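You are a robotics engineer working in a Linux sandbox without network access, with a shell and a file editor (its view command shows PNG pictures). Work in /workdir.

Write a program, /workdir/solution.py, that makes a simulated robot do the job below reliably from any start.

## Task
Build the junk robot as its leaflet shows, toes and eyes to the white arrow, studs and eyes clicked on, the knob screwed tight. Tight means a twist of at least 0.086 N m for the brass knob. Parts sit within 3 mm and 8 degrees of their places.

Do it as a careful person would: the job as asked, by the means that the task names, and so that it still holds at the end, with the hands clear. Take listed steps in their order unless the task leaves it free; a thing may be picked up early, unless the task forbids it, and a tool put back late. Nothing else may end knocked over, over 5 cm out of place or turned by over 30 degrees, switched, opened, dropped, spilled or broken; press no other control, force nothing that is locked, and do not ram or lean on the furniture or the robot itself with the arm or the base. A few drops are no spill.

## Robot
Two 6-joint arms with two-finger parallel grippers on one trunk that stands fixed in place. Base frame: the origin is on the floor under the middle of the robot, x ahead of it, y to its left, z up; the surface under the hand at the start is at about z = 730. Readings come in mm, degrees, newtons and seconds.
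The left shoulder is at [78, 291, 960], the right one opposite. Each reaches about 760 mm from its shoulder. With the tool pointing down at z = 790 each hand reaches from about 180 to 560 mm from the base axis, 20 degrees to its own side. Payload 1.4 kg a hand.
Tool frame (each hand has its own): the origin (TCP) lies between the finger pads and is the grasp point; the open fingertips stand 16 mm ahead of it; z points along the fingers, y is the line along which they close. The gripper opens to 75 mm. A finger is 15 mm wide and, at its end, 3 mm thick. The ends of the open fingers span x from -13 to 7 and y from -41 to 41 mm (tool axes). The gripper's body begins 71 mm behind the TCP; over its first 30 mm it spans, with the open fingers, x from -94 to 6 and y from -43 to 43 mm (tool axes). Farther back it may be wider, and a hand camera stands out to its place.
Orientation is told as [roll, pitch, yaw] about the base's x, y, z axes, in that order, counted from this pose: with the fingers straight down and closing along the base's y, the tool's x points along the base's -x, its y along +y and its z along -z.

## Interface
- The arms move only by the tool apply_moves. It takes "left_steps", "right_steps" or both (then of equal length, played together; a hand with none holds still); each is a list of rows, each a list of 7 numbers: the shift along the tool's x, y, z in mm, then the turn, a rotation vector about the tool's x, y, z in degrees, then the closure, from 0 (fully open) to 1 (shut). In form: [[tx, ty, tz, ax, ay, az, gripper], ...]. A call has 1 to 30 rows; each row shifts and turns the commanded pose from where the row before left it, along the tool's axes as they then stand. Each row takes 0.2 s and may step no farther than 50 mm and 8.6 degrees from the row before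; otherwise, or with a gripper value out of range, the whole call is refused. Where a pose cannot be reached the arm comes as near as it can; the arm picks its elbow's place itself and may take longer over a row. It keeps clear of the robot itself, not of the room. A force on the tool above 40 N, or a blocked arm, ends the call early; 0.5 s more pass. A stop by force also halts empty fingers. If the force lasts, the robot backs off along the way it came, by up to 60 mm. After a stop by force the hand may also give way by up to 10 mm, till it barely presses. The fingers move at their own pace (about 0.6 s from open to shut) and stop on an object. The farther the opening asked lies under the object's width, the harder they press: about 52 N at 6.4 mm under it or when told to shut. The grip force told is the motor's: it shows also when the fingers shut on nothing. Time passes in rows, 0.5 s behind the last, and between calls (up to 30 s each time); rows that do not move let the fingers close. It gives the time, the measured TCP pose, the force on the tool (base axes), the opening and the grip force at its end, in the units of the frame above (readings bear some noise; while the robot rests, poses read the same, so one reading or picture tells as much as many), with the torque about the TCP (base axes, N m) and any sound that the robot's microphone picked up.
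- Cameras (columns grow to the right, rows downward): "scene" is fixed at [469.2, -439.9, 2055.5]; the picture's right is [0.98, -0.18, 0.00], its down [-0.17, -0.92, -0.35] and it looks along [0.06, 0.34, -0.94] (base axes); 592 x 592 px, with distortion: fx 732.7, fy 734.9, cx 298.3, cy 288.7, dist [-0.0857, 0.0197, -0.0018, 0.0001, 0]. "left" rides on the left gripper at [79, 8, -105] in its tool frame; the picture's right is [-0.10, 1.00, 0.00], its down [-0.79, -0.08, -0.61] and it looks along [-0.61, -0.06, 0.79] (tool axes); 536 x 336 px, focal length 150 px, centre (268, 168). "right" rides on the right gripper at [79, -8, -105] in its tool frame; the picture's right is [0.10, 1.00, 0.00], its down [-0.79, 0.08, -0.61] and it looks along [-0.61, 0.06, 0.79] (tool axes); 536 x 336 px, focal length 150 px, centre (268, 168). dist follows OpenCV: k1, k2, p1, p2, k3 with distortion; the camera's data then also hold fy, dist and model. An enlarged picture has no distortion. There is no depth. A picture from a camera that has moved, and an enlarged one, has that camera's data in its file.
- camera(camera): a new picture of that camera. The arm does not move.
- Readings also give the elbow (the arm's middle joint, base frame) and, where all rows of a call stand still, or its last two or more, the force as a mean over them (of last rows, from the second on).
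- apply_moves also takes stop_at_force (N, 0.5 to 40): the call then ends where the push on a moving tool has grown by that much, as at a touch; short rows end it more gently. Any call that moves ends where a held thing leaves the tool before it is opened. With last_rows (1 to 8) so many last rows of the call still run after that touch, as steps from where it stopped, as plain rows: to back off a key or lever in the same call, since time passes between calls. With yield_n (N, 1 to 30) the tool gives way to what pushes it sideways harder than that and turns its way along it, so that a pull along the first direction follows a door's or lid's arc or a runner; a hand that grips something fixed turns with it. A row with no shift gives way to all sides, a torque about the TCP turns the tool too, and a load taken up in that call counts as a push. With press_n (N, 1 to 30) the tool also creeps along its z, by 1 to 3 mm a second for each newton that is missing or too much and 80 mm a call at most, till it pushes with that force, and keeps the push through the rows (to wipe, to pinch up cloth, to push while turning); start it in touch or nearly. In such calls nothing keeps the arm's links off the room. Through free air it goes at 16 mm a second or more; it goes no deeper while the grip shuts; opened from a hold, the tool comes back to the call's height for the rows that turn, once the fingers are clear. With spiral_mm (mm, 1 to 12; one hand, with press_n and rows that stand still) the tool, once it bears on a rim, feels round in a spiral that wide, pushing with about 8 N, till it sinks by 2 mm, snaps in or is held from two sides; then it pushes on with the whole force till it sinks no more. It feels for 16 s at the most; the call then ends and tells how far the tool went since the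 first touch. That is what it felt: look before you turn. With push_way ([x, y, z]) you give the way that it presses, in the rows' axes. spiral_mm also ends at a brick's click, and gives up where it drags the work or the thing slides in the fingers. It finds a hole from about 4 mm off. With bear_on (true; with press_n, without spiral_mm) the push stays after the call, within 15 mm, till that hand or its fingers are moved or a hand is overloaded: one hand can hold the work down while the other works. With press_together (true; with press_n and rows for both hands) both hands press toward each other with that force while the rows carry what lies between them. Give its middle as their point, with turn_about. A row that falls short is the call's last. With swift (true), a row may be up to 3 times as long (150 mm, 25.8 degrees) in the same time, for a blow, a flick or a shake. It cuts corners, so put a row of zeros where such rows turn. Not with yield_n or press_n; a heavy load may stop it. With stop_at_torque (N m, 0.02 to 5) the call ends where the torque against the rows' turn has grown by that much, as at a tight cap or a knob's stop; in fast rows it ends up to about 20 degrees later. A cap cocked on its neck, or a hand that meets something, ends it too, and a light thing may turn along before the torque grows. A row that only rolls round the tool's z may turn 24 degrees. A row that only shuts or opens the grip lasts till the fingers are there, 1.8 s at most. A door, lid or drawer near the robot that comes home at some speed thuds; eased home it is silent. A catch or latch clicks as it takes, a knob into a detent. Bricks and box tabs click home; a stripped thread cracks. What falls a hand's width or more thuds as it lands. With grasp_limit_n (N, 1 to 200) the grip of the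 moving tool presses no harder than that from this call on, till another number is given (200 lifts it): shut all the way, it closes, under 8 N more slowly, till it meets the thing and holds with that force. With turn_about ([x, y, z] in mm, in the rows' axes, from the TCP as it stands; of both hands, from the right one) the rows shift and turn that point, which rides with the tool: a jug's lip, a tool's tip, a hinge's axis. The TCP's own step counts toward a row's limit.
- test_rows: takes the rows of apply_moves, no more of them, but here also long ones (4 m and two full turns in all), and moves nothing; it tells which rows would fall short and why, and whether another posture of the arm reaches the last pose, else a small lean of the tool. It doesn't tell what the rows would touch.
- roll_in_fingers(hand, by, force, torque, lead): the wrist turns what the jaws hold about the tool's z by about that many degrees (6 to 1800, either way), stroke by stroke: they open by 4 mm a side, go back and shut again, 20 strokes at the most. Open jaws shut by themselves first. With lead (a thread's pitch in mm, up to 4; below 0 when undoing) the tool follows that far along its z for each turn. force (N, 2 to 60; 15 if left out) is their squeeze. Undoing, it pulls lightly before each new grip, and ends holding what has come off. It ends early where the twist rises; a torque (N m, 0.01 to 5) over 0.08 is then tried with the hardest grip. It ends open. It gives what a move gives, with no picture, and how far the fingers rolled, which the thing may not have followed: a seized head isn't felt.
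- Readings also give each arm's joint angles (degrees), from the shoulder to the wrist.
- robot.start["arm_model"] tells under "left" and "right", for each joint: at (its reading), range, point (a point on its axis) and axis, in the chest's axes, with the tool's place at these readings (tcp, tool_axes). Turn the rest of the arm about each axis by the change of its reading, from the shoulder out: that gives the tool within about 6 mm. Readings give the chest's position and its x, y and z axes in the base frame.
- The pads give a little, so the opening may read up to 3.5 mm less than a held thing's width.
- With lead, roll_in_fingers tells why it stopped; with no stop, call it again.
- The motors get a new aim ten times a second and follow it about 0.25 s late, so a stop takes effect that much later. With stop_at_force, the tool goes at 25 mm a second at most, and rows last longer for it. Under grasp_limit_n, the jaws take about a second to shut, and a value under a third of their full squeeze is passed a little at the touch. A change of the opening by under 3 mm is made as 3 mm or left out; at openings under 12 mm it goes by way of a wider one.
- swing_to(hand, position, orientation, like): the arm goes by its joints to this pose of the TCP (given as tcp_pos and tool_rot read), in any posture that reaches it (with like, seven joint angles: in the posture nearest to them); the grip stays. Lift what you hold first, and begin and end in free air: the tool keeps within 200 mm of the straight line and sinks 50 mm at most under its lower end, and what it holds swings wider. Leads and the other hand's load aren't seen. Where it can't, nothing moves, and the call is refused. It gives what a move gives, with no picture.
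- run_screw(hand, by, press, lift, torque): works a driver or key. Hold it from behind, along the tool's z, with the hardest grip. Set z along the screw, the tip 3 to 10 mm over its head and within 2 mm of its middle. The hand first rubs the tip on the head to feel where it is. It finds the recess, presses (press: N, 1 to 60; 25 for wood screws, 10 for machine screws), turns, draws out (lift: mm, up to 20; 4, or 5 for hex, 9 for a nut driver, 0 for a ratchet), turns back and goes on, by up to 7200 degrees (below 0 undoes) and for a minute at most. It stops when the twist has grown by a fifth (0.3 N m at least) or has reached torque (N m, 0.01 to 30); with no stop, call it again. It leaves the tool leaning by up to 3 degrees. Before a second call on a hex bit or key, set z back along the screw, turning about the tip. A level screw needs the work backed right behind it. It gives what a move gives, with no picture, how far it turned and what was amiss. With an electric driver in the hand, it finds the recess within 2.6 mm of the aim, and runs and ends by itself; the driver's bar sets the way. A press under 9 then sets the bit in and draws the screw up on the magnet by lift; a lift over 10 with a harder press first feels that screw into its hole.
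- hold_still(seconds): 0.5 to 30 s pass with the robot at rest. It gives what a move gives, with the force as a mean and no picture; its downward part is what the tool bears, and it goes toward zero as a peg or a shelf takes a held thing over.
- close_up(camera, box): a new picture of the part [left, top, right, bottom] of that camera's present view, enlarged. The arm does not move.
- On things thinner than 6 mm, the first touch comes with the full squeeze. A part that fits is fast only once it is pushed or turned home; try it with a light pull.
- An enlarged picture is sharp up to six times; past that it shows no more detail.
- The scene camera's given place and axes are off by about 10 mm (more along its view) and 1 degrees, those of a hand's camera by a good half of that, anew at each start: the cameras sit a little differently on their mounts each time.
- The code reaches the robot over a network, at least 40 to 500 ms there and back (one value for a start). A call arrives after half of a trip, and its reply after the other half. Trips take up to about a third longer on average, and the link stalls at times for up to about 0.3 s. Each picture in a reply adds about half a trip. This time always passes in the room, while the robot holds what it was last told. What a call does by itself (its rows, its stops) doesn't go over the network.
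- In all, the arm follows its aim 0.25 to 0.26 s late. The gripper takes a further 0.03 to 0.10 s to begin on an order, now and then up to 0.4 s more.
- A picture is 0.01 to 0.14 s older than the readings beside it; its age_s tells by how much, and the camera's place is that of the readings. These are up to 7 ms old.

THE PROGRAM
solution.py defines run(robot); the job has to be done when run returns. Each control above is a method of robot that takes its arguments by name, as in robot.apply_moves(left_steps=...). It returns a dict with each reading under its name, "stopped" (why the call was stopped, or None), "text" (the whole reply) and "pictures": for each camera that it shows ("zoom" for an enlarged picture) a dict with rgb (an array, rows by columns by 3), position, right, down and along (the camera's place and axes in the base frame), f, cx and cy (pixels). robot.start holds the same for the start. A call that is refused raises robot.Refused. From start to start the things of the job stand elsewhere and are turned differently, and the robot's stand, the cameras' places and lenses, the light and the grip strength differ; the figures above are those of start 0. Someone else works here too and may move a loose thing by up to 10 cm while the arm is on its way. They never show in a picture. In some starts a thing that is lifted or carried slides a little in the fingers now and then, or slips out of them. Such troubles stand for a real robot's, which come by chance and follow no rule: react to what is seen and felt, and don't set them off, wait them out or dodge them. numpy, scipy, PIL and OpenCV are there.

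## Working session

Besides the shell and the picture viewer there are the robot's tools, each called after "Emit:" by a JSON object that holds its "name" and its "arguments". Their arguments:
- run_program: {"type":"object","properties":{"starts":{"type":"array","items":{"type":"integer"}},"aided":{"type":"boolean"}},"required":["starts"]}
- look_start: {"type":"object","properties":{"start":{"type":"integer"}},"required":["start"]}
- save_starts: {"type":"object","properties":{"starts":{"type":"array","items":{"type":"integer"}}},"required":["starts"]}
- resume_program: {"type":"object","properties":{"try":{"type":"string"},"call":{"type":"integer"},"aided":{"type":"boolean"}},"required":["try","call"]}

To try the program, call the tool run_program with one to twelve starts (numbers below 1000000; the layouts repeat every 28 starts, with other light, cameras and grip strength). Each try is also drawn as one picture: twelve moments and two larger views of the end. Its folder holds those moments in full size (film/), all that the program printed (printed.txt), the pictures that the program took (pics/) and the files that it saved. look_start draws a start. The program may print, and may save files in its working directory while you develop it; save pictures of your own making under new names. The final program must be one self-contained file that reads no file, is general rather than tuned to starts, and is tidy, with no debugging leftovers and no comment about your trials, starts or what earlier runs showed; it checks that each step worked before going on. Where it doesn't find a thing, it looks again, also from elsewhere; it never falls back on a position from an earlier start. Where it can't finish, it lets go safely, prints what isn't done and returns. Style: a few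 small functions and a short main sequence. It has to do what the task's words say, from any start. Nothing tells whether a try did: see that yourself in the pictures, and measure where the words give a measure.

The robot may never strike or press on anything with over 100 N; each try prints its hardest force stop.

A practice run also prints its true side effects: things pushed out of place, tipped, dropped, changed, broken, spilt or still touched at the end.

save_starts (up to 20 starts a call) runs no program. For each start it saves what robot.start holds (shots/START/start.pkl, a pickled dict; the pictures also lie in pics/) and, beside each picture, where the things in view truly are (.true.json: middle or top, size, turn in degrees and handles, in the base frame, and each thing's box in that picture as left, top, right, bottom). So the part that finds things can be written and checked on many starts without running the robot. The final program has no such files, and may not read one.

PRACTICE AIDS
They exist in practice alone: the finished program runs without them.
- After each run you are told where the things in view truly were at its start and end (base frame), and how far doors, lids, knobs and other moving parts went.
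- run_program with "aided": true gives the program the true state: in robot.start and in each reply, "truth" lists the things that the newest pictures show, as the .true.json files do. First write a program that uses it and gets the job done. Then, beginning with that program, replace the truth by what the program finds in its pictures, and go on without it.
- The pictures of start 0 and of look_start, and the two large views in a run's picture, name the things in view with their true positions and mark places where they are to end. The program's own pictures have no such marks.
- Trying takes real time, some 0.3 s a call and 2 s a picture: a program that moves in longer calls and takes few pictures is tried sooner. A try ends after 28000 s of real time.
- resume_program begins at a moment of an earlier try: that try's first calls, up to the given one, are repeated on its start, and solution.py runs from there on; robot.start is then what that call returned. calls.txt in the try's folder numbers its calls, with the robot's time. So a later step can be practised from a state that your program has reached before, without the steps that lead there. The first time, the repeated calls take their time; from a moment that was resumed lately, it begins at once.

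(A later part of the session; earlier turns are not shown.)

```bash
cd /workdir; ls dev dev/src runs | head -100; wc -l dev/src/*; cat solution.py
```

```text
dev:
__pycache__
aid.py
an1.py
an10.py
an2.py
an3.py
an4.py
an5.py
an6.py
an7.py
an8.py
an9.py
build.sh
col.py
dv.py
ed.py
fit0.py
k2.py
kin.py
lab.py
lint.py
main.py
models.py
mont.py
plot.py
rough.py
sh_all.py
sh_big.py
sh_finger.py
sh_x.py
show.py
smoke.py
src
t1.py
t2.py
t3.py
t4.py
t_feas.py
t_find.py
t_plan.py

dev/src:
1_geo.py
2_shape.py
3_parts.py
4_vision.py
6_arm.py
7_cell.py
8_find.py
9a_plan.py
9b_skill.py
9c_seat.py
9d_job.py

runs:
001_start0
003_start0
004_start0
004_start1
004_start2
005_start0
005_start1
006_start0
006_start1
006_start12
006_start4
006_start7
006_start9
007_start4
007_start9
008_start4
008_start9
009_start4
010_start0
010_start4
011_start0
012_start0
013_start0
014_start0
016_start0
016_start1
016_start4
   81 dev/src/1_geo.py
  127 dev/src/2_shape.py
  103 dev/src/3_parts.py
  173 dev/src/4_vision.py
  242 dev/src/6_arm.py
  203 dev/src/7_cell.py
  184 dev/src/8_find.py
  285 dev/src/9a_plan.py
  134 dev/src/9b_skill.py
  101 dev/src/9c_seat.py
   25 dev/src/9d_job.py
 1658 total
import sys; sys.path.insert(0,'/workdir/dev')
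from lab import *
def run(robot):
    cell=get_ready(begin(robot));seats=leaflet(cell);ckpt(cell,seats)
    w=wrap(heading(cell.arms[1].shoulder-cell.stand.centre)-heading(-cell.stand.T[:,1]));turn_stand(cell,w*(abs(w)>.3))
    for s in seats[:7]:
        mount(cell,s);ckpt(cell,seats)
```

```bash
cd /workdir/dev; cat src/1_geo.py src/2_shape.py src/3_parts.py
```

```text
"""Build the junk robot. Lengths are in mm, angles in radians, poses are 4 x 4 matrices."""
from functools import cache

import cv2
import numpy as np
from scipy.linalg import block_diag
from scipy.spatial import ConvexHull
from scipy.spatial.transform import Rotation

DEG = np.pi / 180
X, Y, Z = EYE = np.eye(3)
DOWN = np.diag([-1.0, 1.0, -1.0])
RANDOM = np.random.default_rng(0)


# ---------------------------------------------------------------- geometry

def norm(v):
    return np.sqrt(np.square(v).sum(-1))


def unit(v):
    return v / (norm(v)[..., None] + 1e-12)


def rot(v):
    return cv2.Rodrigues(np.asarray(v, float))[0]


def rotvec(R):
    return Rotation.from_matrix(R).as_rotvec()


def pose(R=EYE, p=(0, 0, 0)):
    T = np.eye(4)
    T[:3, :3], T[:3, 3] = R, p
    return T


def shift(p):
    return pose(EYE, p)


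def inv(T):
    return pose(T[:3, :3].T, -T[:3, 3] @ T[:3, :3])


def apply(T, points):
    return np.asarray(points) @ T[:3, :3].T + T[:3, 3]


def about(centre, turn):
    """The motion that turns by a rotation vector about a point."""
    R = rot(turn)
    return pose(R, centre - R @ centre)


def twisted(T, x):
    """T shifted by x[:3] and turned about its own origin by x[3:]."""
    return pose(rot(x[3:]) @ T[:3, :3], T[:3, 3] + x[:3])


def twist(A, B):
    """The x for which twisted(A, x) is B."""
    return np.r_[B[:3, 3] - A[:3, 3], rotvec(B[:3, :3] @ A[:3, :3].T)]


def arccos(c):
    return np.arccos(np.minimum(np.maximum(c, -1), 1))


def angle(a, b):
    return arccos((unit(a) * unit(b)).sum(-1))


def heading(v):
    return np.arctan2(v[1], v[0])


def wrap(a):
    return (a + np.pi) % (2 * np.pi) - np.pi
# ---------------------------------------------------------------- shapes

def lathe(*profile, at=(0, 0, 0), along=Z, sides=None):
    """Corners of a round piece with the profile (radius, height), ..."""
    sides = sides or 4 * int(2 * np.sqrt(round(max(r for r, h in profile))) + 1)
    t = np.arange(sides) * 2 * np.pi / sides
    ring = np.c_[np.cos(t), np.sin(t), 0 * t] @ rot(np.cross(Z, along) * np.pi / 2).T
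    return np.vstack([r * ring + h * along for r, h in profile]) + at


def box(x, y, z, bevel=0.0):
    """Corners of a box with the given spans."""
    corners = np.array([[a, b, c] for a in x for b in y for c in z], float)
    inward = np.sign(corners.mean(0) - corners) * bevel
    return np.vstack([corners + inward * (1 - keep) for keep in EYE]) if bevel else corners


class Piece:
    """A convex solid of one colour."""

    def __init__(self, colour, corners):
        self.colour, self.hull = colour, ConvexHull(corners)
        self.corners = self.hull.points
        self.planes = np.unique(self.hull.equations.round(5), axis=0)
        self.centre = (self.corners.max(0) + self.corners.min(0)) / 2
        self.half, self.radius = np.ptp(self.corners, axis=0) / 2, norm(self.corners - self.centre).max()

    def distance(self, points):
        return (points @ self.planes[:, :3].T + self.planes[:, 3]).max(1)

    def edges(self, step):
        """Rows of point, tangent and the normals of the two faces that meet there."""
        hull, normal = self.hull, self.hull.equations[:, :3]
        f, k = np.nonzero(hull.neighbors > np.arange(len(normal))[:, None])
        g = hull.neighbors[f, k]
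        a, b = (self.corners[hull.simplices[f, (k + i) % 3]] for i in (1, 2))
        count = np.ceil(norm(b - a) / step).astype(int) * ((normal[f] * normal[g]).sum(1) < 1 - 1e-6)
        e = np.repeat(np.arange(len(f)), count)
        t = (np.arange(len(e)) - (np.cumsum(count) - count)[e] + 0.5) / count[e]
        return np.c_[a[e] + (b - a)[e] * t[:, None], unit(b - a)[e], normal[f[e]], normal[g[e]]]

    def skin(self, step):
        """Rows of point and normal, spread over the surface."""
        faces = self.corners[self.hull.simplices]
        area = norm(np.cross(faces[:, 1] - faces[:, 0], faces[:, 2] - faces[:, 0])) / 2
        f = RANDOM.choice(len(area), int(area.sum() / step ** 2) + 1, p=area / area.sum())
        share = RANDOM.dirichlet([1, 1, 1], len(f))
        return np.c_[(faces[f] * share[..., None]).sum(1), self.hull.equations[f, :3]]


class Shape:
    """A union of convex pieces, with samples of its edges and its surface."""

    def __init__(self, *pieces, step=1.0, crease=0.5, berth=0.0):
        self.pieces, self.crease, self.berth = [Piece(*p) for p in pieces], crease, berth
        self.colours = np.array([COLOURS[p.colour] for p in self.pieces])
        self.edges = self.outside([p.edges(step) for p in self.pieces])
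        self.skin = self.outside([p.skin(1.5 * step) for p in self.pieces])
        self.corners = np.vstack([p.corners for p in self.pieces])
        self.centre = (self.corners.max(0) + self.corners.min(0)) / 2
        self.radius = norm(self.corners - self.centre).max()
        points = np.vstack([self.edges[:, :3], self.skin[:, :3]])
        self.cloud = points[np.unique(points // (4 * step), axis=0, return_index=True)[1]]

    def outside(self, samples):
        rows = np.vstack([np.c_[s, np.full(len(s), k)] for k, s in enumerate(samples)])
        for piece in self.pieces:
            rows = rows[piece.distance(rows[:, :3]) > -0.02]
        return RANDOM.permutation(rows)

    def hides(self, eye, rays, lengths):
        """Which of the rays from the eye meet the shape before their end."""
        hidden = np.zeros(len(rays), bool)
        for piece in self.pieces:
            i = np.flatnonzero(passes(eye, rays, lengths, piece.centre, piece.radius) & ~hidden)
            if len(i):
                slope = rays[i] @ piece.planes[:, :3].T + 1e-12
                t = -(piece.planes[:, :3] @ eye + piece.planes[:, 3] + 0.04) / slope
                enter, leave = np.where(slope < 0, t, -1e9).max(1), np.where(slope > 0, t, 1e9).min(1)
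                hidden[i] = (enter < leave) & (enter < lengths[i]) & (enter > 0)
        return hidden


def passes(eye, rays, lengths, centre, radius):
    t = rays @ (centre - eye)
    return ((centre - eye) @ (centre - eye) - t * t < radius ** 2) & (t - radius < lengths) & (t + radius > 0)


class Body:
    """A shape (or a camera) at a pose, which is None while unknown. It moves along with its carrier."""

    def __init__(self, shape, T):
        self.shape, self.local, self.carrier = shape, T, None

    @property
    def T(self):
        return self.carrier.T @ self.local if self.carrier else self.local

    @T.setter
    def T(self, T):
        self.local = inv(self.carrier.T) @ T if self.carrier else T

    @property
    def centre(self):
        return apply(self.T, self.shape.centre)

    def attach(self, carrier):
        T, self.carrier = self.T, carrier
        self.T = T

    def rides(self, other):
        return self is other or bool(self.carrier) and self.carrier.rides(other)


def clearance(movers, obstacles, enough=15.0):
    """The least distance between two sets of bodies, less their berths; never more than enough."""
    centres = np.array([b.centre for b in obstacles])
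    radii = np.array([b.shape.radius + b.shape.berth for b in obstacles])
    for a in movers:
        for n in np.flatnonzero(norm(centres - a.centre) - radii < a.shape.radius + a.shape.berth + enough):
            small, large = sorted((a, obstacles[n]), key=lambda b: b.shape.radius)
            points, berth = apply(inv(large.T) @ small.T, small.shape.cloud), small.shape.berth + large.shape.berth
            for piece in large.shape.pieces:
                near = points[(abs(points - piece.centre) < piece.half + enough + berth).all(1)]
                if len(near):
                    enough = min(enough, piece.distance(near).min() - berth)
    return enough
# Red over green and blue over green (as logarithms, the board being neutral), their slack, least and most brightness.
COLOURS = {"teal": (-0.45, -0.03, 0.07, -1.4, -0.1), "steel": (0.02, -0.04, 0.06, -1.2, 0.8),
           "brass": (0.2, -0.62, 0.06, -1.3, 0.7), "copper": (0.5, -0.45, 0.06, -1.3, 0.6),
           "blue": (-0.36, 0.38, 0.1, -1.4, 0.3), "iron": (0.08, -0.055, 0.035, -1.4, -0.4),
           "white": (0.035, -0.065, 0.025, -0.6, 0.8), "cream": (0.05, -0.13, 0.025, -0.9, 0.7),
           "wood": (0.18, -0.27, 0.04, -1.0, 0.5), "red": (0.82, -0.04, 0.08, -1.5, 0.2),
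           "dark": (0, 0, 9, -9, -0.6), "finger": (0.02, -0.04, 0.1, -9, -0.3), "any": (0, 0, 9, -9, 9)}


class Kind(Shape):
    """A sort of part. Its origin is the mouth of its hole, its z runs up the hole, its front is -y.

    rests: the ways in which it can lie; grips: where the fingers can take it, as (point, width, bearings of closing);
    plain: it has no front; swing: by how many degrees it may be turned on its peg when it is let go.
    """

    def __init__(self, name, *pieces, rests=(0, 90, 180), grips=(), plain=True, ends_alike=False, swing=0):
        super().__init__(*pieces)
        self.name, self.grips, self.plain, self.ends_alike = name, grips, plain, ends_alike
        self.swing = 180 if plain else swing
        self.rests = [rot(np.multiply(r if np.ndim(r) else r * Y, DEG)) for r in rests]


def bore(radius, height):
    return "dark", lathe((radius, -0.1), (radius, height + 0.1), sides=16)


def peg(colour, radius, start, end, **where):
    return colour, lathe((radius, start), (radius, end - 1.5), (radius - 1, end), sides=12, **where)


def cog(colour, radius, hole):
    tooth = np.array([[x, s * w, z] for x, w in ((radius - 3.3, 1.9), (radius, 1.05)) for s in (1, -1) for z in (0, 2.95)])
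    return [(colour, lathe((8, 1), (8, 11.2), (7.2, 12))), (colour, lathe((radius - 2.8, 0), (radius - 2.8, 3))),
            bore(hole, 12), *[(colour, tooth @ rot(Z * k * np.pi / 7)) for k in range(14)]]


ALL_ROUND = None
STAND = Kind("iron stand", ("iron", lathe((62, 0), (62, 7.7), (54.8, 15.9))),
             ("white", [[x, y, z] for x, y in ((-7.1, -40), (7.1, -40), (0, -50.2)) for z in (15.9, 16.1)]),
             *[peg("steel", 3, 15, 98.2, at=(x, 0, 0)) for x in (-19, 19)],
             rests=[0], grips=[((0, 0, 34), 44, [0]), ((0, 0, 139), 45.8, [90])], plain=False)
SHOE = Kind("copper shoe", ("copper", lathe((11.6, 0), (12, 0.4), (12, 11.2), (11.1, 12.1))),
            ("copper", np.vstack([box((-11.5, 11.5), (-15, -7), (0, 10), 1.4)] + [
                lathe((8.5, 0), (10.5, 2), (10.5, 8.5), (9.1, 10), at=(x, -22.9, 0)) for x in (-1.8, 1.8)])),
            bore(3.3, 12.1), rests=(0, 90, -90, 180), plain=False,
            grips=[((0, -12, 6), 24, [0]), ((0, 0, 6), 24, [-15, 15]), ((0, -10.7, 5.5), 45.4, [80, 90, 100])])
REEL = Kind("red reel", ("red", lathe((12.35, 1), (12.35, 31))), ("wood", lathe((12.95, 0), (12.95, 2.5))),
            ("wood", lathe((12.95, 29.5), (12.95, 32))), bore(3.3, 32),
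            rests=(0, 90), grips=[((0, 0, 20), 26, ALL_ROUND)], ends_alike=True)
CHINA = Kind("china bead", ("cream", lathe((8.05, 0), (10.55, 2), (10.95, 5), (10.95, 9), (10.55, 12), (8.05, 14))),
             ("any", bore(3.3, 14)[1]), rests=(0, 90), grips=[((0, 0, 7), 22, ALL_ROUND)], ends_alike=True)
TIN = Kind("tea tin", ("teal", box((-36.9, 36.9), (-22, 22), (0, 61))),
           ("steel", box((-37.9, 37.9), (-22.9, 22.9), (60.1, 69.9), 1)), peg("steel", 3, 68, 164.4),
           peg("brass", 2.5, 20, 37, at=(0, 0, 42), along=-Y),
           *[peg("brass", 2.5, 35, 57, at=(0, 0, 49), along=s * X) for s in (1, -1)],
           *[peg("brass", 2.5, 68, 77, at=(x, 0, 0)) for x in (-29, 29)],
           rests=(0, 90 * X, -75 * X), grips=[((0, 0, 110), 6, ALL_ROUND)], plain=False)
STUD = Kind("shoulder stud", ("brass", lathe((7.45, 0), (7.45, 7.9), (6.5, 9.9), (3.8, 11.5), (0.5, 12))), bore(2.8, 5),
            grips=[((0, 0, 5), 15, ALL_ROUND)])
COG = Kind("red cog", *cog("red", 16, 2.8), rests=(0, 135, 180),
           grips=[((0, 0, 9), 16, ALL_ROUND), ((0, 0, 1), 32, ALL_ROUND)])
LIMB = Kind("spring arm", ("brass", lathe((7.9, 0), (8.7, 0.8), (8.7, 11.2), (7.9, 12))),
            ("any", lathe((4.6, 7), (4.6, 56), at=(0, 0, 6), along=-Y)), bore(2.8, 12),
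            ("brass", box((-8.2, 8.2), (-64, -55.2), (0, 12), 0.8)),
            *[("brass", box((s * 8, s * 5.3), (-76, -63), (1.8, 10.2), 0.6)) for s in (1, -1)],
            rests=(0, 90), plain=False, ends_alike=True, swing=90,
            grips=[((0, 0, 6), 17.4, [0, -20, 20, -40, 40]), ((0, -66, 6), 16.4, [0]), ((0, -30, 6), 9.2, [0])])
COLLAR = Kind("collar cog", *cog("brass", 16.95, 3.3), rests=(0, 135, 180),
           grips=[((0, 0, 9), 16, ALL_ROUND), ((0, 0, 1), 32, ALL_ROUND)])
HEAD = Kind("spice tin", ("cream", box((-25, 25), (-18, 18), (0, 36), 0.4)), ("any", bore(3.3, 36)[1]),
            *[peg("brass", 2.5, 17, 25, at=(x, 0, 23), along=-Y) for x in (-12.5, 12.5)],
            rests=(0, 90, -90, 180, -90 * X), plain=False,
            grips=[((0, 0, 24), 50, [0]), ((0, 0, 36), 36, [90]), ((0, 0, 28), 61, [-36, 36])])
EYEBALL = Kind("eye", ("white", lathe((9.5, 0), (9.5, 9), (8.5, 10))),
               ("dark", lathe((4.9, 9), (4.9, 10.1), (4.5, 10.8))), bore(2.8, 5), grips=[((0, 0, 5), 19, ALL_ROUND)])
DOME = Kind("bell dome", ("copper", lathe((21.95, 0), (21.95, 9.9), (18.75, 16.3), (12.95, 20.6), (5, 22))), bore(3.3, 22),
            rests=(0, 180), grips=[((0, 0, 6), 44, ALL_ROUND)])
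BLUE = Kind("blue bead", ("blue", lathe((7.05, 0), (8.7, 1.6), (9.45, 4.5), (9.45, 9.5), (8.7, 12.4), (7.05, 14))),
            bore(3.3, 14), rests=(0, 90), grips=[((0, 0, 7), 19, ALL_ROUND)], ends_alike=True)
KNOB = Kind("brass knob", ("brass", lathe((8, 4.5), (12.7, 8.3), (12.7, 16.2), (11.4, 19), (5, 21.3), (0.5, 22))),
            ("brass", lathe((6.95, 0), (6.95, 7))), bore(3.3, 5),
            rests=(0, 55, 90, 165), grips=[((0, 0, 12.5), 25.5, ALL_ROUND)])

FINGER = Shape(("finger", [[6, 0, 16], [-7, 0, 16], [5, 2.8, 16], [-6, 1.5, 16],
                           [6, 1.8, -60], [-74.3, 1.8, -60], [5, 16.3, -60], [-73.3, 3.3, -60]]),
               ("finger", [[5, 3, -2], [-15, 1.5, -2], [5.3, 3.7, -2], [4.8, 28, -60], [5, 3, -60], [-70, 3, -60]]),
               ("finger", [[x, y, z] for x, z, thick in ((-45, -27, 3), (-95, -60, 8), (-95, -70, 8), (-20, -62, 26),
                                                         (5, -70, 28), (0, -27, 5)) for y in (2, thick)]),
               crease=-1)
HAND = Shape(("finger", box((-95, 7), (-44, 44), (-101, -69))),
             ("finger", box((-76, -12), (-32, 32), (-200, -100), 8)), step=3, berth=5)
LENS = Shape(("finger", box((-12, 12), (-12, 12), (-16, 0))), step=1, berth=9)
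STALK = Shape(("finger", box((-15, 65), (-10, 10), (-122, -104))), step=2, berth=5)
WRIST = Shape(("finger", box((-32, 106), (-40, 40), (-35, 85), 12)), step=3, berth=8)
FOREARM = Shape(("finger", box((-35, 280), (-40, 40), (-10, 95), 15)), step=4, berth=8)
UPPER_ARM = Shape(("finger", box((-35, 35), (-42, 42), (-35, 300), 15)), step=4, berth=8)
BOARD_LEVEL = 742
BOARD = Shape(("any", box((-250, 250), (-165, 165), (-12, 0))), step=4)
TABLE = Shape(("any", box((-900, 900), (-900, 900), (-90, -12))), step=50)
SURROUNDS = Shape(("any", [[x, y, z] for x in (-270, 330) for y, z in ((185, -12), (400, -12), (260, 290))]),
                  ("any", box((420, 900), (-900, 900), (-12, 900))), step=50, berth=5)
TRUNK = Shape(("finger", box((-200, 135), (-400, 400), (800, 900))), step=20, berth=8)
```

```bash
cd /workdir/dev; cat src/4_vision.py src/6_arm.py
```

```text
# ---------------------------------------------------------------- fitting shapes to pictures

def spread(shift_mm, turn_deg):
    return np.r_[np.broadcast_to(shift_mm, 3), np.broadcast_to(turn_deg, 3) * DEG]


def flat(shift_mm, turn_deg):
    return spread([shift_mm, shift_mm, 0.001], [0.001, 0.001, turn_deg])


class View:
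    """An enlarged picture and the camera that took it."""

    def __init__(self, picture, camera):
        self.rgb, self.f, self.camera = picture["rgb"], picture["f"], camera
        self.middle = np.array([picture["cx"], picture["cy"]]) - 0.5
        self.size = np.array(self.rgb.shape[1::-1])
        self.smooth = cv2.GaussianBlur(self.rgb.astype(np.float32), (0, 0), 0.7)

    def pixels(self, points):
        c = apply(inv(self.camera.T), points)
        return c[..., :2] / np.maximum(c[..., 2:], 1) * self.f + self.middle

    def colours(self, pixels):
        return cv2.remap(self.smooth, pixels.astype(np.float32), None, cv2.INTER_LINEAR,
                         borderMode=cv2.BORDER_REPLICATE) * self.camera.gain

    def inside(self, pixels, margin=3):
        return ((pixels > margin) & (pixels < self.size - 1 - margin)).all(-1)

    def covers(self, body):
        depth = apply(inv(self.camera.T), body.centre)[2] - body.shape.radius
        return depth < 10 or self.inside(self.pixels(body.centre), -1.5 * self.f * body.shape.radius / depth)


def tints(rgb):
    red, green, blue = np.moveaxis(np.log(rgb + 12), -1, 0)
    return red - green, blue - green, (red + green + blue) / 3 - np.float32(np.log(140))


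def likeness(tint, colour):
    """From 0 to 1, how well tints go with an entry of COLOURS; glare may have paled them."""
    (a, b, light), (red, blue, slack, least, most) = tint, colour
    depth = np.clip((a * red + b * blue) / (red ** 2 + blue ** 2 + 1e-9), 0.9 - 6 * np.minimum(slack, 0.06), 1.3)
    off = ((a - depth * red) ** 2 + (b - depth * blue) ** 2) / slack ** 2
    return np.exp(-0.5 * (off + ((light - np.clip(light, least, most)) / 0.15) ** 2))


def visible(eye, points, bodies):
    """Which points none of the bodies hide from the eye."""
    rays, lengths, seen = unit(points - eye), norm(points - eye), np.ones(len(points), bool)
    for body in bodies:
        i = np.flatnonzero(passes(eye, rays, lengths, body.centre, body.shape.radius) & seen)
        if len(i):
            seen[i] = ~body.shape.hides(apply(inv(body.T), eye), rays[i] @ body.T[:3, :3], lengths[i])
    return seen


def outline(view, body, others, most=250):
    """Points on a body's visible outline and creases: place, pixel, outward direction, piece."""
    eye, rows, R = view.camera.T[:3, 3], body.shape.edges, body.T[:3, :3]
    back = unit(apply(inv(body.T), eye) - rows[:, :3])
    f, g = (back * rows[:, 6:9]).sum(1), (back * rows[:, 9:12]).sum(1)
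    sharp = (rows[:, 6:9] * rows[:, 9:12]).sum(1) < body.shape.crease
    rows = rows[(f * g < 0) | ((f > 0.15) & (g > 0.15) & sharp)]
    points = apply(body.T, rows[:, :3])
    pixels = view.pixels(points)
    i = np.flatnonzero(view.inside(pixels))
    i = i[np.sort(np.unique(pixels[i] // 2 @ [1, 4096], return_index=True)[1])[:2 * most]]
    i = i[visible(eye, points[i], {body, *others})][:most]
    rows, points, pixels = rows[i], points[i], pixels[i]
    across = unit(view.pixels(points + 0.01 * rows[:, 3:6] @ R.T) - pixels)[:, ::-1] * [1, -1]
    out = view.pixels(points + 0.01 * (rows[:, 6:9] + rows[:, 9:12]) @ R.T) - pixels
    return points, pixels, across * np.sign((out * across).sum(1))[:, None], rows[:, -1].astype(int)


def contrast(a, b):
    """How much two colours differ; shading counts little."""
    d = a - b
    grey = d.mean(-1, keepdims=True)
    return norm(2 * (d - grey) + 0.6 * grey)


def edges_near(view, pixels, across, paint, reach):
    """Edges of the picture across each outline point: which point, offset in pixels, strength."""
    line = pixels[:, None] + across[:, None] * np.arange(-reach - 2, reach + 3)[:, None]
    side = across[:, None, ::-1] * [1, -1]
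    left, right = view.colours(line - side), view.colours(line + side)
    colour = (left + right) / 2
    slope = np.maximum(contrast(colour[:, 2:], colour[:, :-2]) - contrast(left, right)[:, 1:-1], 0)
    a, b, c = slope[:, :-2], slope[:, 1:-1], slope[:, 2:]
    level = b / (colour[:, 2:-2].mean(2) + 25)
    i, k = np.nonzero((b >= a) & (b > c) & (level > 0.02))
    offset = k - reach + (a - c)[i, k] / (2 * (a - 2 * b + c)[i, k])
    inner, outer = (likeness(tints(colour[i, k + n]), paint[i].T) if len(i) else 0 for n in (0, 4))
    vivid = norm(paint[i, :2]) > 0.25
    level = level[i, k] * (0.25 + 0.75 * inner) * (1 - 0.5 * outer * vivid)
    return i, offset, level / (level + 0.06) * (0.7 + 0.3 * inner)


def search(J, i, offset, strength, reach, covariance):
    """The change of poses, drawn from their spread, that lays most outline points on edges."""
    table = np.zeros((len(J), 2 * reach + 3), np.float32)
    table[i, np.rint(offset).astype(int) + reach + 1] = strength ** 2
    some = RANDOM.permutation(len(J))[:200]
    tries = RANDOM.standard_normal((1000, J.shape[1])) @ np.linalg.cholesky(covariance).T
    for blur in np.maximum(reach / np.array([4, 6, 9, 13, 20]), 0.8):
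        wide = cv2.GaussianBlur(cv2.dilate(table[some], np.ones((1, 2 * int(blur) + 1))), (0, 1), blur)
        wide[:, [0, -1]] = 0
        column = np.clip(np.rint(tries @ J[some].T).astype(int) + reach + 1, 0, 2 * reach + 2)
        best = tries[np.argsort(-wide[np.arange(len(some)), column].sum(1))[:50]]
        a, b, c = best[RANDOM.integers(0, 50, (3, 950))]
        tries = np.vstack([best, a + 0.4 * (b - c)])
    return best[0]


def fit(views, bodies, free, others=(), reaches=(12, 5, 3)):
    """Move the free bodies and cameras until the outlines of the bodies lie on the pictures' edges.

    free gives for each the spread of its shift and turn. Returns each body's share of matched outline.
    """
    covariance = block_diag(*[np.diag(np.square(s)) if np.ndim(s) == 1 else s for s in free.values()])
    prior, x = np.linalg.inv(covariance), np.zeros(len(covariance))
    before = [(b.local @ inv(b.T), b.T) for b in free]
    for reach in reaches:
        found, total = [], 0
        for view in views:
            for n, body in enumerate(bodies):
                points, pixels, across, piece = outline(view, body, [*bodies, *others]) if view.covers(body) else [[]] * 4
                if len(points) < 4:
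                    continue
                c = apply(inv(view.camera.T), points)
                g = np.c_[across, -(across * c[:, :2]).sum(1) / c[:, 2]] * view.f / c[:, 2:] @ view.camera.T[:3, :3].T
                J = np.hstack([np.c_[g, np.cross(points - b.T[:3, 3], g)] * (body.rides(b) - (b is view.camera))
                               for b in free])
                i, offset, strength = edges_near(view, pixels, across, body.shape.colours[piece], reach)
                found.append((J, np.full(len(J), n), i + total, offset, strength))
                total += len(J)
        if not found:
            return np.zeros(len(bodies))
        J, owner, i, offset, strength = map(np.concatenate, zip(*found))
        step = search(J, i, offset, strength, reach, covariance) if reach == reaches[0] > 6 else 0 * x
        for blur in np.geomspace(max(reach / 5, 1), max(reach / 12, 0.7), 6):
            pull = strength ** 2 * np.exp(-0.5 * ((offset - (J @ step)[i]) / blur) ** 2)
            weight = np.bincount(i, pull, total)
            aim = np.bincount(i, pull * offset, total) / (weight + 1e-12)
            weight = weight / (weight + 0.15)
            A = J.T * weight / (2 * blur) ** 2
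            step = np.linalg.solve(A @ J + prior, A @ aim - prior @ x)
        x += step
        for b, (to_carrier, T), change in zip(free, before, x.reshape(-1, 6)):
            b.local = to_carrier @ twisted(T, change)
    return np.bincount(owner, weight, len(bodies)) / (np.bincount(owner, minlength=len(bodies)) + 5)


def surface(view, body, others, most=300):
    """Colours seen on a body's visible surface, and the piece of each."""
    eye, rows = view.camera.T[:3, 3], body.shape.skin
    rows = rows[(unit(apply(inv(body.T), eye) - rows[:, :3]) * rows[:, 3:6]).sum(1) > 0.25]
    rows = rows[view.inside(view.pixels(apply(body.T, rows[:, :3])))][:most]
    rows = rows[visible(eye, apply(body.T, rows[:, :3]), {body, *others})]
    if not len(rows):
        return np.zeros((0, 3)), np.zeros(0, int)
    return view.colours(view.pixels(apply(body.T, rows[None, :, :3])))[0], rows[:, -1].astype(int)


def colour_match(views, body, others):
    """From 0 to 1, how well the pictures show a body's colours where it is thought to be."""
    colours, piece = map(np.concatenate, zip(*[surface(view, body, others) for view in views]))
    names = np.array([p.colour for p in body.shape.pieces])[piece]
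    like = likeness(tints(colours), body.shape.colours[piece].T)
    groups = [like[names == name] for name in set(names) - {"any"}]
    return sum(g.sum() / np.sqrt(len(g)) for g in groups) / (sum(np.sqrt(len(g)) for g in groups) + 0.5)
# ---------------------------------------------------------------- the arms

LINKS = ((Z, (0, 0, 0)), (Y, (20, 0, 0)), (Y, (0, 0, 264)), (Y, (245, 0, 60)), (Z, (74, 0, 0)), (X, (0, 0, 0)))
FLANGE = pose(rot(Y * np.pi / 2), (166.35, 0, -44.05))
LOWEST = np.array([-135, -80, -54, -80, -81, -111]) * DEG
HIGHEST = np.array([135, 110, 79, 81, 81, 111]) * DEG
FRICTION = np.array([0.3, 1.4, 1.1, 1.0, 0.9, 0.75]) * DEG
BREAKAWAY = np.array([0.7, 2.6, 2.1, 1.7, 1.3, 1.4]) * DEG


def frames(q):
    """The poses of an arm's links and, last, of its tool, seen from its shoulder."""
    chain = [np.eye(4)]
    for (axis, offset), turn in zip(LINKS, q):
        chain.append(chain[-1] @ pose(rot(axis * turn), offset))
    return chain[1:] + [chain[-1] @ FLANGE]


def joints(T):
    """The joint angles for one tool pose or many, seen from the shoulder; beyond the limits where out of reach."""
    def turned(a, b, by):
        return a * np.cos(by) + b * np.sin(by), b * np.cos(by) - a * np.sin(by)

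    x, y, z, p = T[..., :3, :].T
    wrist = p - 166.35 * z - 44.05 * x
    swing = heading(wrist)
    (zx, zy), (yx, yy) = turned(z[0], z[1], swing), turned(y[0], y[1], swing)
    pitch, aside = np.arctan2(-z[2], zx), np.pi / 2 - arccos(zy)
    yz, yx = turned(y[2], yx, pitch)
    out, up = np.hypot(*wrist[:2]) - 20 - 74 * np.cos(pitch), wrist[2] + 74 * np.sin(pitch)
    upper, fore, span = 264, np.hypot(245, 60), np.hypot(out, up)
    shoulder = np.arctan2(out, up) - arccos((upper ** 2 + span ** 2 - fore ** 2) / (2 * upper * span))
    elbow = np.arctan2(245, -60) - arccos((upper ** 2 + fore ** 2 - span ** 2) / (2 * upper * fore))
    return np.array([swing, shoulder, elbow, pitch - shoulder - elbow, aside, np.arctan2(yz, turned(yx, yy, aside)[1])]).T


def levers(q):
    """The lever in metres with which the hand's weight bears on each joint."""
    q, pitch = q.T, q[..., 1:4].sum(-1)
    wrist, none = (0.074 + 0.09 * np.cos(q[4])) * np.cos(pitch), 0 * pitch
    elbow = wrist / 2 + 0.252 * np.cos(q[1] + q[2] - 0.24)
    return np.array([none, elbow + 0.4 * np.sin(q[1]), elbow, wrist, -0.09 * np.sin(q[4]) * np.sin(pitch), none]).T


def leeway(q):
    """How far the joints are from their limits; below zero where they cannot be taken."""
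    return np.minimum(q - LOWEST, HIGHEST - q).min(-1)


def fingers(T, gap):
    return [Body(FINGER, T @ pose(np.diag([1, s, 1]), Y * s * gap / 2)) for s in (1, -1)]


class Camera(Body):
    def __init__(self, robot, name):
        self.robot, self.name, self.data = robot, name, robot.start["pictures"][name]
        axes = Rotation.from_matrix(np.array([self.data[k] for k in ("right", "down", "along")]).T)
        super().__init__(None, pose(axes.as_matrix(), self.data["position"]))
        self.size, self.gain = np.array(self.data["rgb"].shape[1::-1]), np.ones(3, np.float32)

    def pixels(self, points):
        c = apply(inv(self.T), points)
        u = c[..., :2] / np.maximum(c[..., 2:], 1)
        u = u * (1 + self.data.get("dist", [0])[0] * np.minimum(norm(u), 1)[..., None] ** 2)
        return u * self.data["f"] + [self.data["cx"], self.data["cy"]]

    def zoom(self, middle, half):
        half = self.size * np.clip(np.max(half / self.size), 1 / 12, 1 / 2)
        middle = np.clip(middle, half, self.size - half)
        corners = [int(round(v)) for v in (*(middle - half), *(middle + half))]
        return View(self.robot.close_up(camera=self.name, box=corners)["pictures"]["zoom"], self)

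    def view(self, centre, radius):
        """A picture of what lies within a radius of a point."""
        pixels = self.pixels(centre + radius * np.vstack([self.T[:3, :2].T, -self.T[:3, :2].T]))
        return self.zoom(pixels.mean(0), np.ptp(pixels, axis=0) / 2)


class Arm:
    """One arm: its readings, what it was told, and how its true pose differs from the one read."""

    def __init__(self, robot, side, crew):
        self.robot, self.side, self.crew, self.sign = robot, side, crew, 1 if side == "left" else -1
        self.shoulder, self.camera = np.array([60.0, 300 * self.sign, 960]), Camera(robot, side)
        self.errors, self.bias, self.sightings = np.zeros(21), np.zeros(6), []
        self.lead, self.breakaway = np.array([-FRICTION, FRICTION]), np.array([BREAKAWAY, BREAKAWAY])
        self.held, self.opening = None, 75.0
        self.mount = inv(shift(self.shoulder) @ self.pose_read(robot.start)) @ self.camera.T
        self.read(robot.start)
        self.told = self.q

    def pose_read(self, reply):
        R = Rotation.from_euler("xyz", reply[self.side + "_tool_rot"], degrees=True).as_matrix() @ DOWN
        return pose(R, reply[self.side + "_tcp_pos"] - self.shoulder)

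    def read(self, reply):
        self.q, self.gap = joints(self.pose_read(reply)), reply[self.side + "_finger_gap"]
        self.force = np.array(reply[self.side + "_contact_force"])
        self.refresh()

    def refresh(self):
        self.camera.T = self.tool(self.q) @ self.mount

    @property
    def T(self):
        return self.camera.T @ inv(self.mount)

    @property
    def hold(self):
        """The pose of the held part in the tool's frame."""
        return self.mount @ self.held.local

    def believe_camera(self):
        """Take the camera's fitted pose as true for the postures near this one."""
        self.bias = self.bias + (self.solve(self.T) - self.q).clip(-0.1, 0.1)

    def links(self, q, errors=None):
        e = self.errors if errors is None else errors
        q = q + e[3:9] + (self.bias if errors is None else 0)
        chain = shift(self.shoulder + e[:3]) @ frames(q + e[9:15] * levers(q))
        chain[-1] = chain[-1] @ pose(rot(e[18:]), e[15:18])
        return chain

    def tool(self, q):
        """Where the tool truly is when the joints read q."""
        return self.links(q)[-1]

    def solve(self, T):
        """What the joints read when the tool truly is at T."""
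        e = self.errors
        q = joints(shift(-self.shoulder - e[:3]) @ T @ inv(pose(rot(e[18:]), e[15:18])))
        return q - e[9:15] * levers(q) - e[3:9] - self.bias

    def hand(self, T, gap):
        return fingers(T, gap) + [Body(HAND, T), Body(STALK, T), Body(LENS, T @ self.mount)]

    def bodies(self, q=None, gap=None, laden=True):
        chain = self.links(self.q if q is None else q)
        load = [Body(self.held.shape, chain[-1] @ self.hold)] if self.held and laden else []
        return self.hand(chain[-1], gap or self.gap) + load + [Body(WRIST, chain[3]), Body(FOREARM, chain[2])]

    def call(self, control, **arguments):
        reply = getattr(self.robot, control)(**arguments)
        for arm in self.crew:
            arm.read(reply)
        return reply

    def resync(self):
        """Make the commanded pose known again: it becomes the pose read."""
        self.told, T = self.q, frames(self.q)[-1]
        turn = Rotation.from_matrix(T[:3, :3] @ DOWN).as_euler("xyz", degrees=True)
        self.call("swing_to", hand=self.side, position=(T[:3, 3] + self.shoulder).tolist(), orientation=turn.tolist())

    def play(self, commands, **options):
        """Send joint commands, one a row."""
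        for first in range(0, len(commands), 30):
            chunk = commands[first:first + 30]
            poses = [frames(q)[-1] for q in (self.told, *chunk)]
            steps = [inv(a) @ b for a, b in zip(poses, poses[1:])]
            rows = [np.r_[s[:3, 3], rotvec(s[:3, :3]) / DEG, 1 - self.opening / 75].tolist() for s in steps]
            reply = self.call("apply_moves", **{self.side + "_steps": rows}, **options)
            self.told = chunk[-1]
            if reply["stopped"]:
                log("STOP", reply["text"][:300])
                self.resync()
                break
        return reply

    def glide(self, way, pace=30.0, free=True, **options):
        """Go through joint waypoints at pace mm a row, leading each joint by its friction."""
        path = [self.q]
        for q in np.clip(way, LOWEST - 3 * DEG, HIGHEST + 3 * DEG):
            d = abs(q - path[-1])
            lengths = [twist(frames(a)[-1], frames(a + (q - path[-1]) / 20)[-1]) for a in np.linspace(path[-1], q, 4)]
            rows = max(max(norm(t[:3]), norm(t[3:]) * 300) for t in lengths) * 20 / pace
            path += list(np.linspace(path[-1], q, int(max(rows, d.max() * 150 / pace)) + 2)[1:])
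        path, sense, turned = np.array(path), np.zeros(6), self.q
        commands = []
        for n in range(1, len(path)):
            ahead = np.where(abs(path[n] - turned) > 0.1 * DEG, np.sign(path[n] - turned), 0)
            sense, turned = np.where(ahead, ahead, sense), np.where(ahead, path[n], turned)
            lead = self.lead.mean(0) + sense * np.ptp(self.lead, axis=0) / 2
            if n == 1 or abs(lead - (commands[-1] - path[n - 1])).max() > DEG:
                commands.append(path[n - 1] + (self.lead.mean(0) + lead) / 2)
            commands.append(path[n] + lead)
        reply = self.play(commands + [commands[-1]] * 2 + [path[-1] + self.lead.mean(0)], **options)
        if free and not reply["stopped"]:
            miss = np.clip(path[-1] - self.q, -0.6 * DEG, 0.6 * DEG)
            self.lead += 0.5 * miss * [sense < 0, sense > 0]
            self.lead = np.clip(self.lead * [[-1], [1]], 0.1 * FRICTION, 2.2 * FRICTION) * [[-1], [1]]
        return reply

    def go(self, T, pace, free=True, **options):
        """Take the tool to a pose by the straight way."""
        x = twist(self.T, T)
        count = int(max(norm(x[:3]), norm(x[3:]) * 150) / 15) + 1
        return self.glide([self.solve(twisted(self.T, x * (n + 1) / count)) for n in range(count)], pace, free, **options)

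    def nudge(self, change):
        """Turn joints by a fraction of a degree, each with a short pulse past its friction."""
        before, side, sense = self.q, (change > 0).astype(int), np.sign(change)
        rest = before + self.lead.mean(0)
        self.play([rest + sense * self.breakaway[side, range(6)] + 2 * np.clip(change, -0.8 * DEG, 0.8 * DEG), rest + change])
        self.breakaway[side, range(6)] += np.clip(1.2 * sense * (change - (self.q - before)), -0.4 * DEG, 0.3 * DEG)
        self.breakaway = np.clip(self.breakaway, 0.4 * BREAKAWAY, 1.7 * BREAKAWAY)

    def sway(self, q, point):
        """How a point (in the tool's frame) moves with each joint."""
        chain = self.links(q)
        axes = [T[:3, :3] @ axis for T, (axis, _) in zip(chain, LINKS)]
        return np.cross(axes, apply(chain[-1], point) - chain[:-1, :3, 3])

    def stroke(self, q, point, way):
        """The one joint that moves a point most nearly that way: its turn for a mm, and the way it truly goes."""
        sway = self.sway(q, point)
        n = np.argmax(abs(sway @ way) / (norm(sway) + 25))
        sense = np.sign(sway[n] @ way)
        return np.eye(6)[n] * sense / norm(sway[n]), unit(sway[n]) * sense

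    def trim(self, goal, points, axis, across, along):
        """Nudge the tool until points (in the tool's frame) are where the goal has them, within the two tolerances."""
        W = ((EYE - np.outer(axis, axis)) / across + np.outer(axis, axis) / along) / np.sqrt(len(points))
        wrist = [3, 4, 5][:1 + len(points)]
        for n in range(14):
            miss = ((apply(goal, points) - apply(self.T, points)) @ W).ravel()
            if norm(miss) < 1:
                log("  trim", n, np.linalg.solve(W, miss[:3]))
                return True
            J, choices = np.hstack([self.sway(self.q, point) @ W for point in points]), []
            for used, price in ((wrist, 0), (wrist + [0], 0.3), (wrist + [1], 0.6), (wrist + [2], 0.6)):
                change = np.zeros(6)
                change[used] = np.linalg.solve(J[used] @ J[used].T + 200 * np.eye(len(used)), J[used] @ miss)
                choices.append((norm(change @ J - miss) ** 2 + 800 * change @ change + price, change))
            change = min(choices, key=lambda c: c[0])[1]
            self.nudge(change * (norm(J) * abs(change) > 0.4))
        log("  trim failed", np.linalg.solve(W, miss[:3]))
        return False

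    def grip(self, opening, **options):
        self.opening = float(np.clip(opening, 0, 75))
        return self.play([self.told], **options)
```

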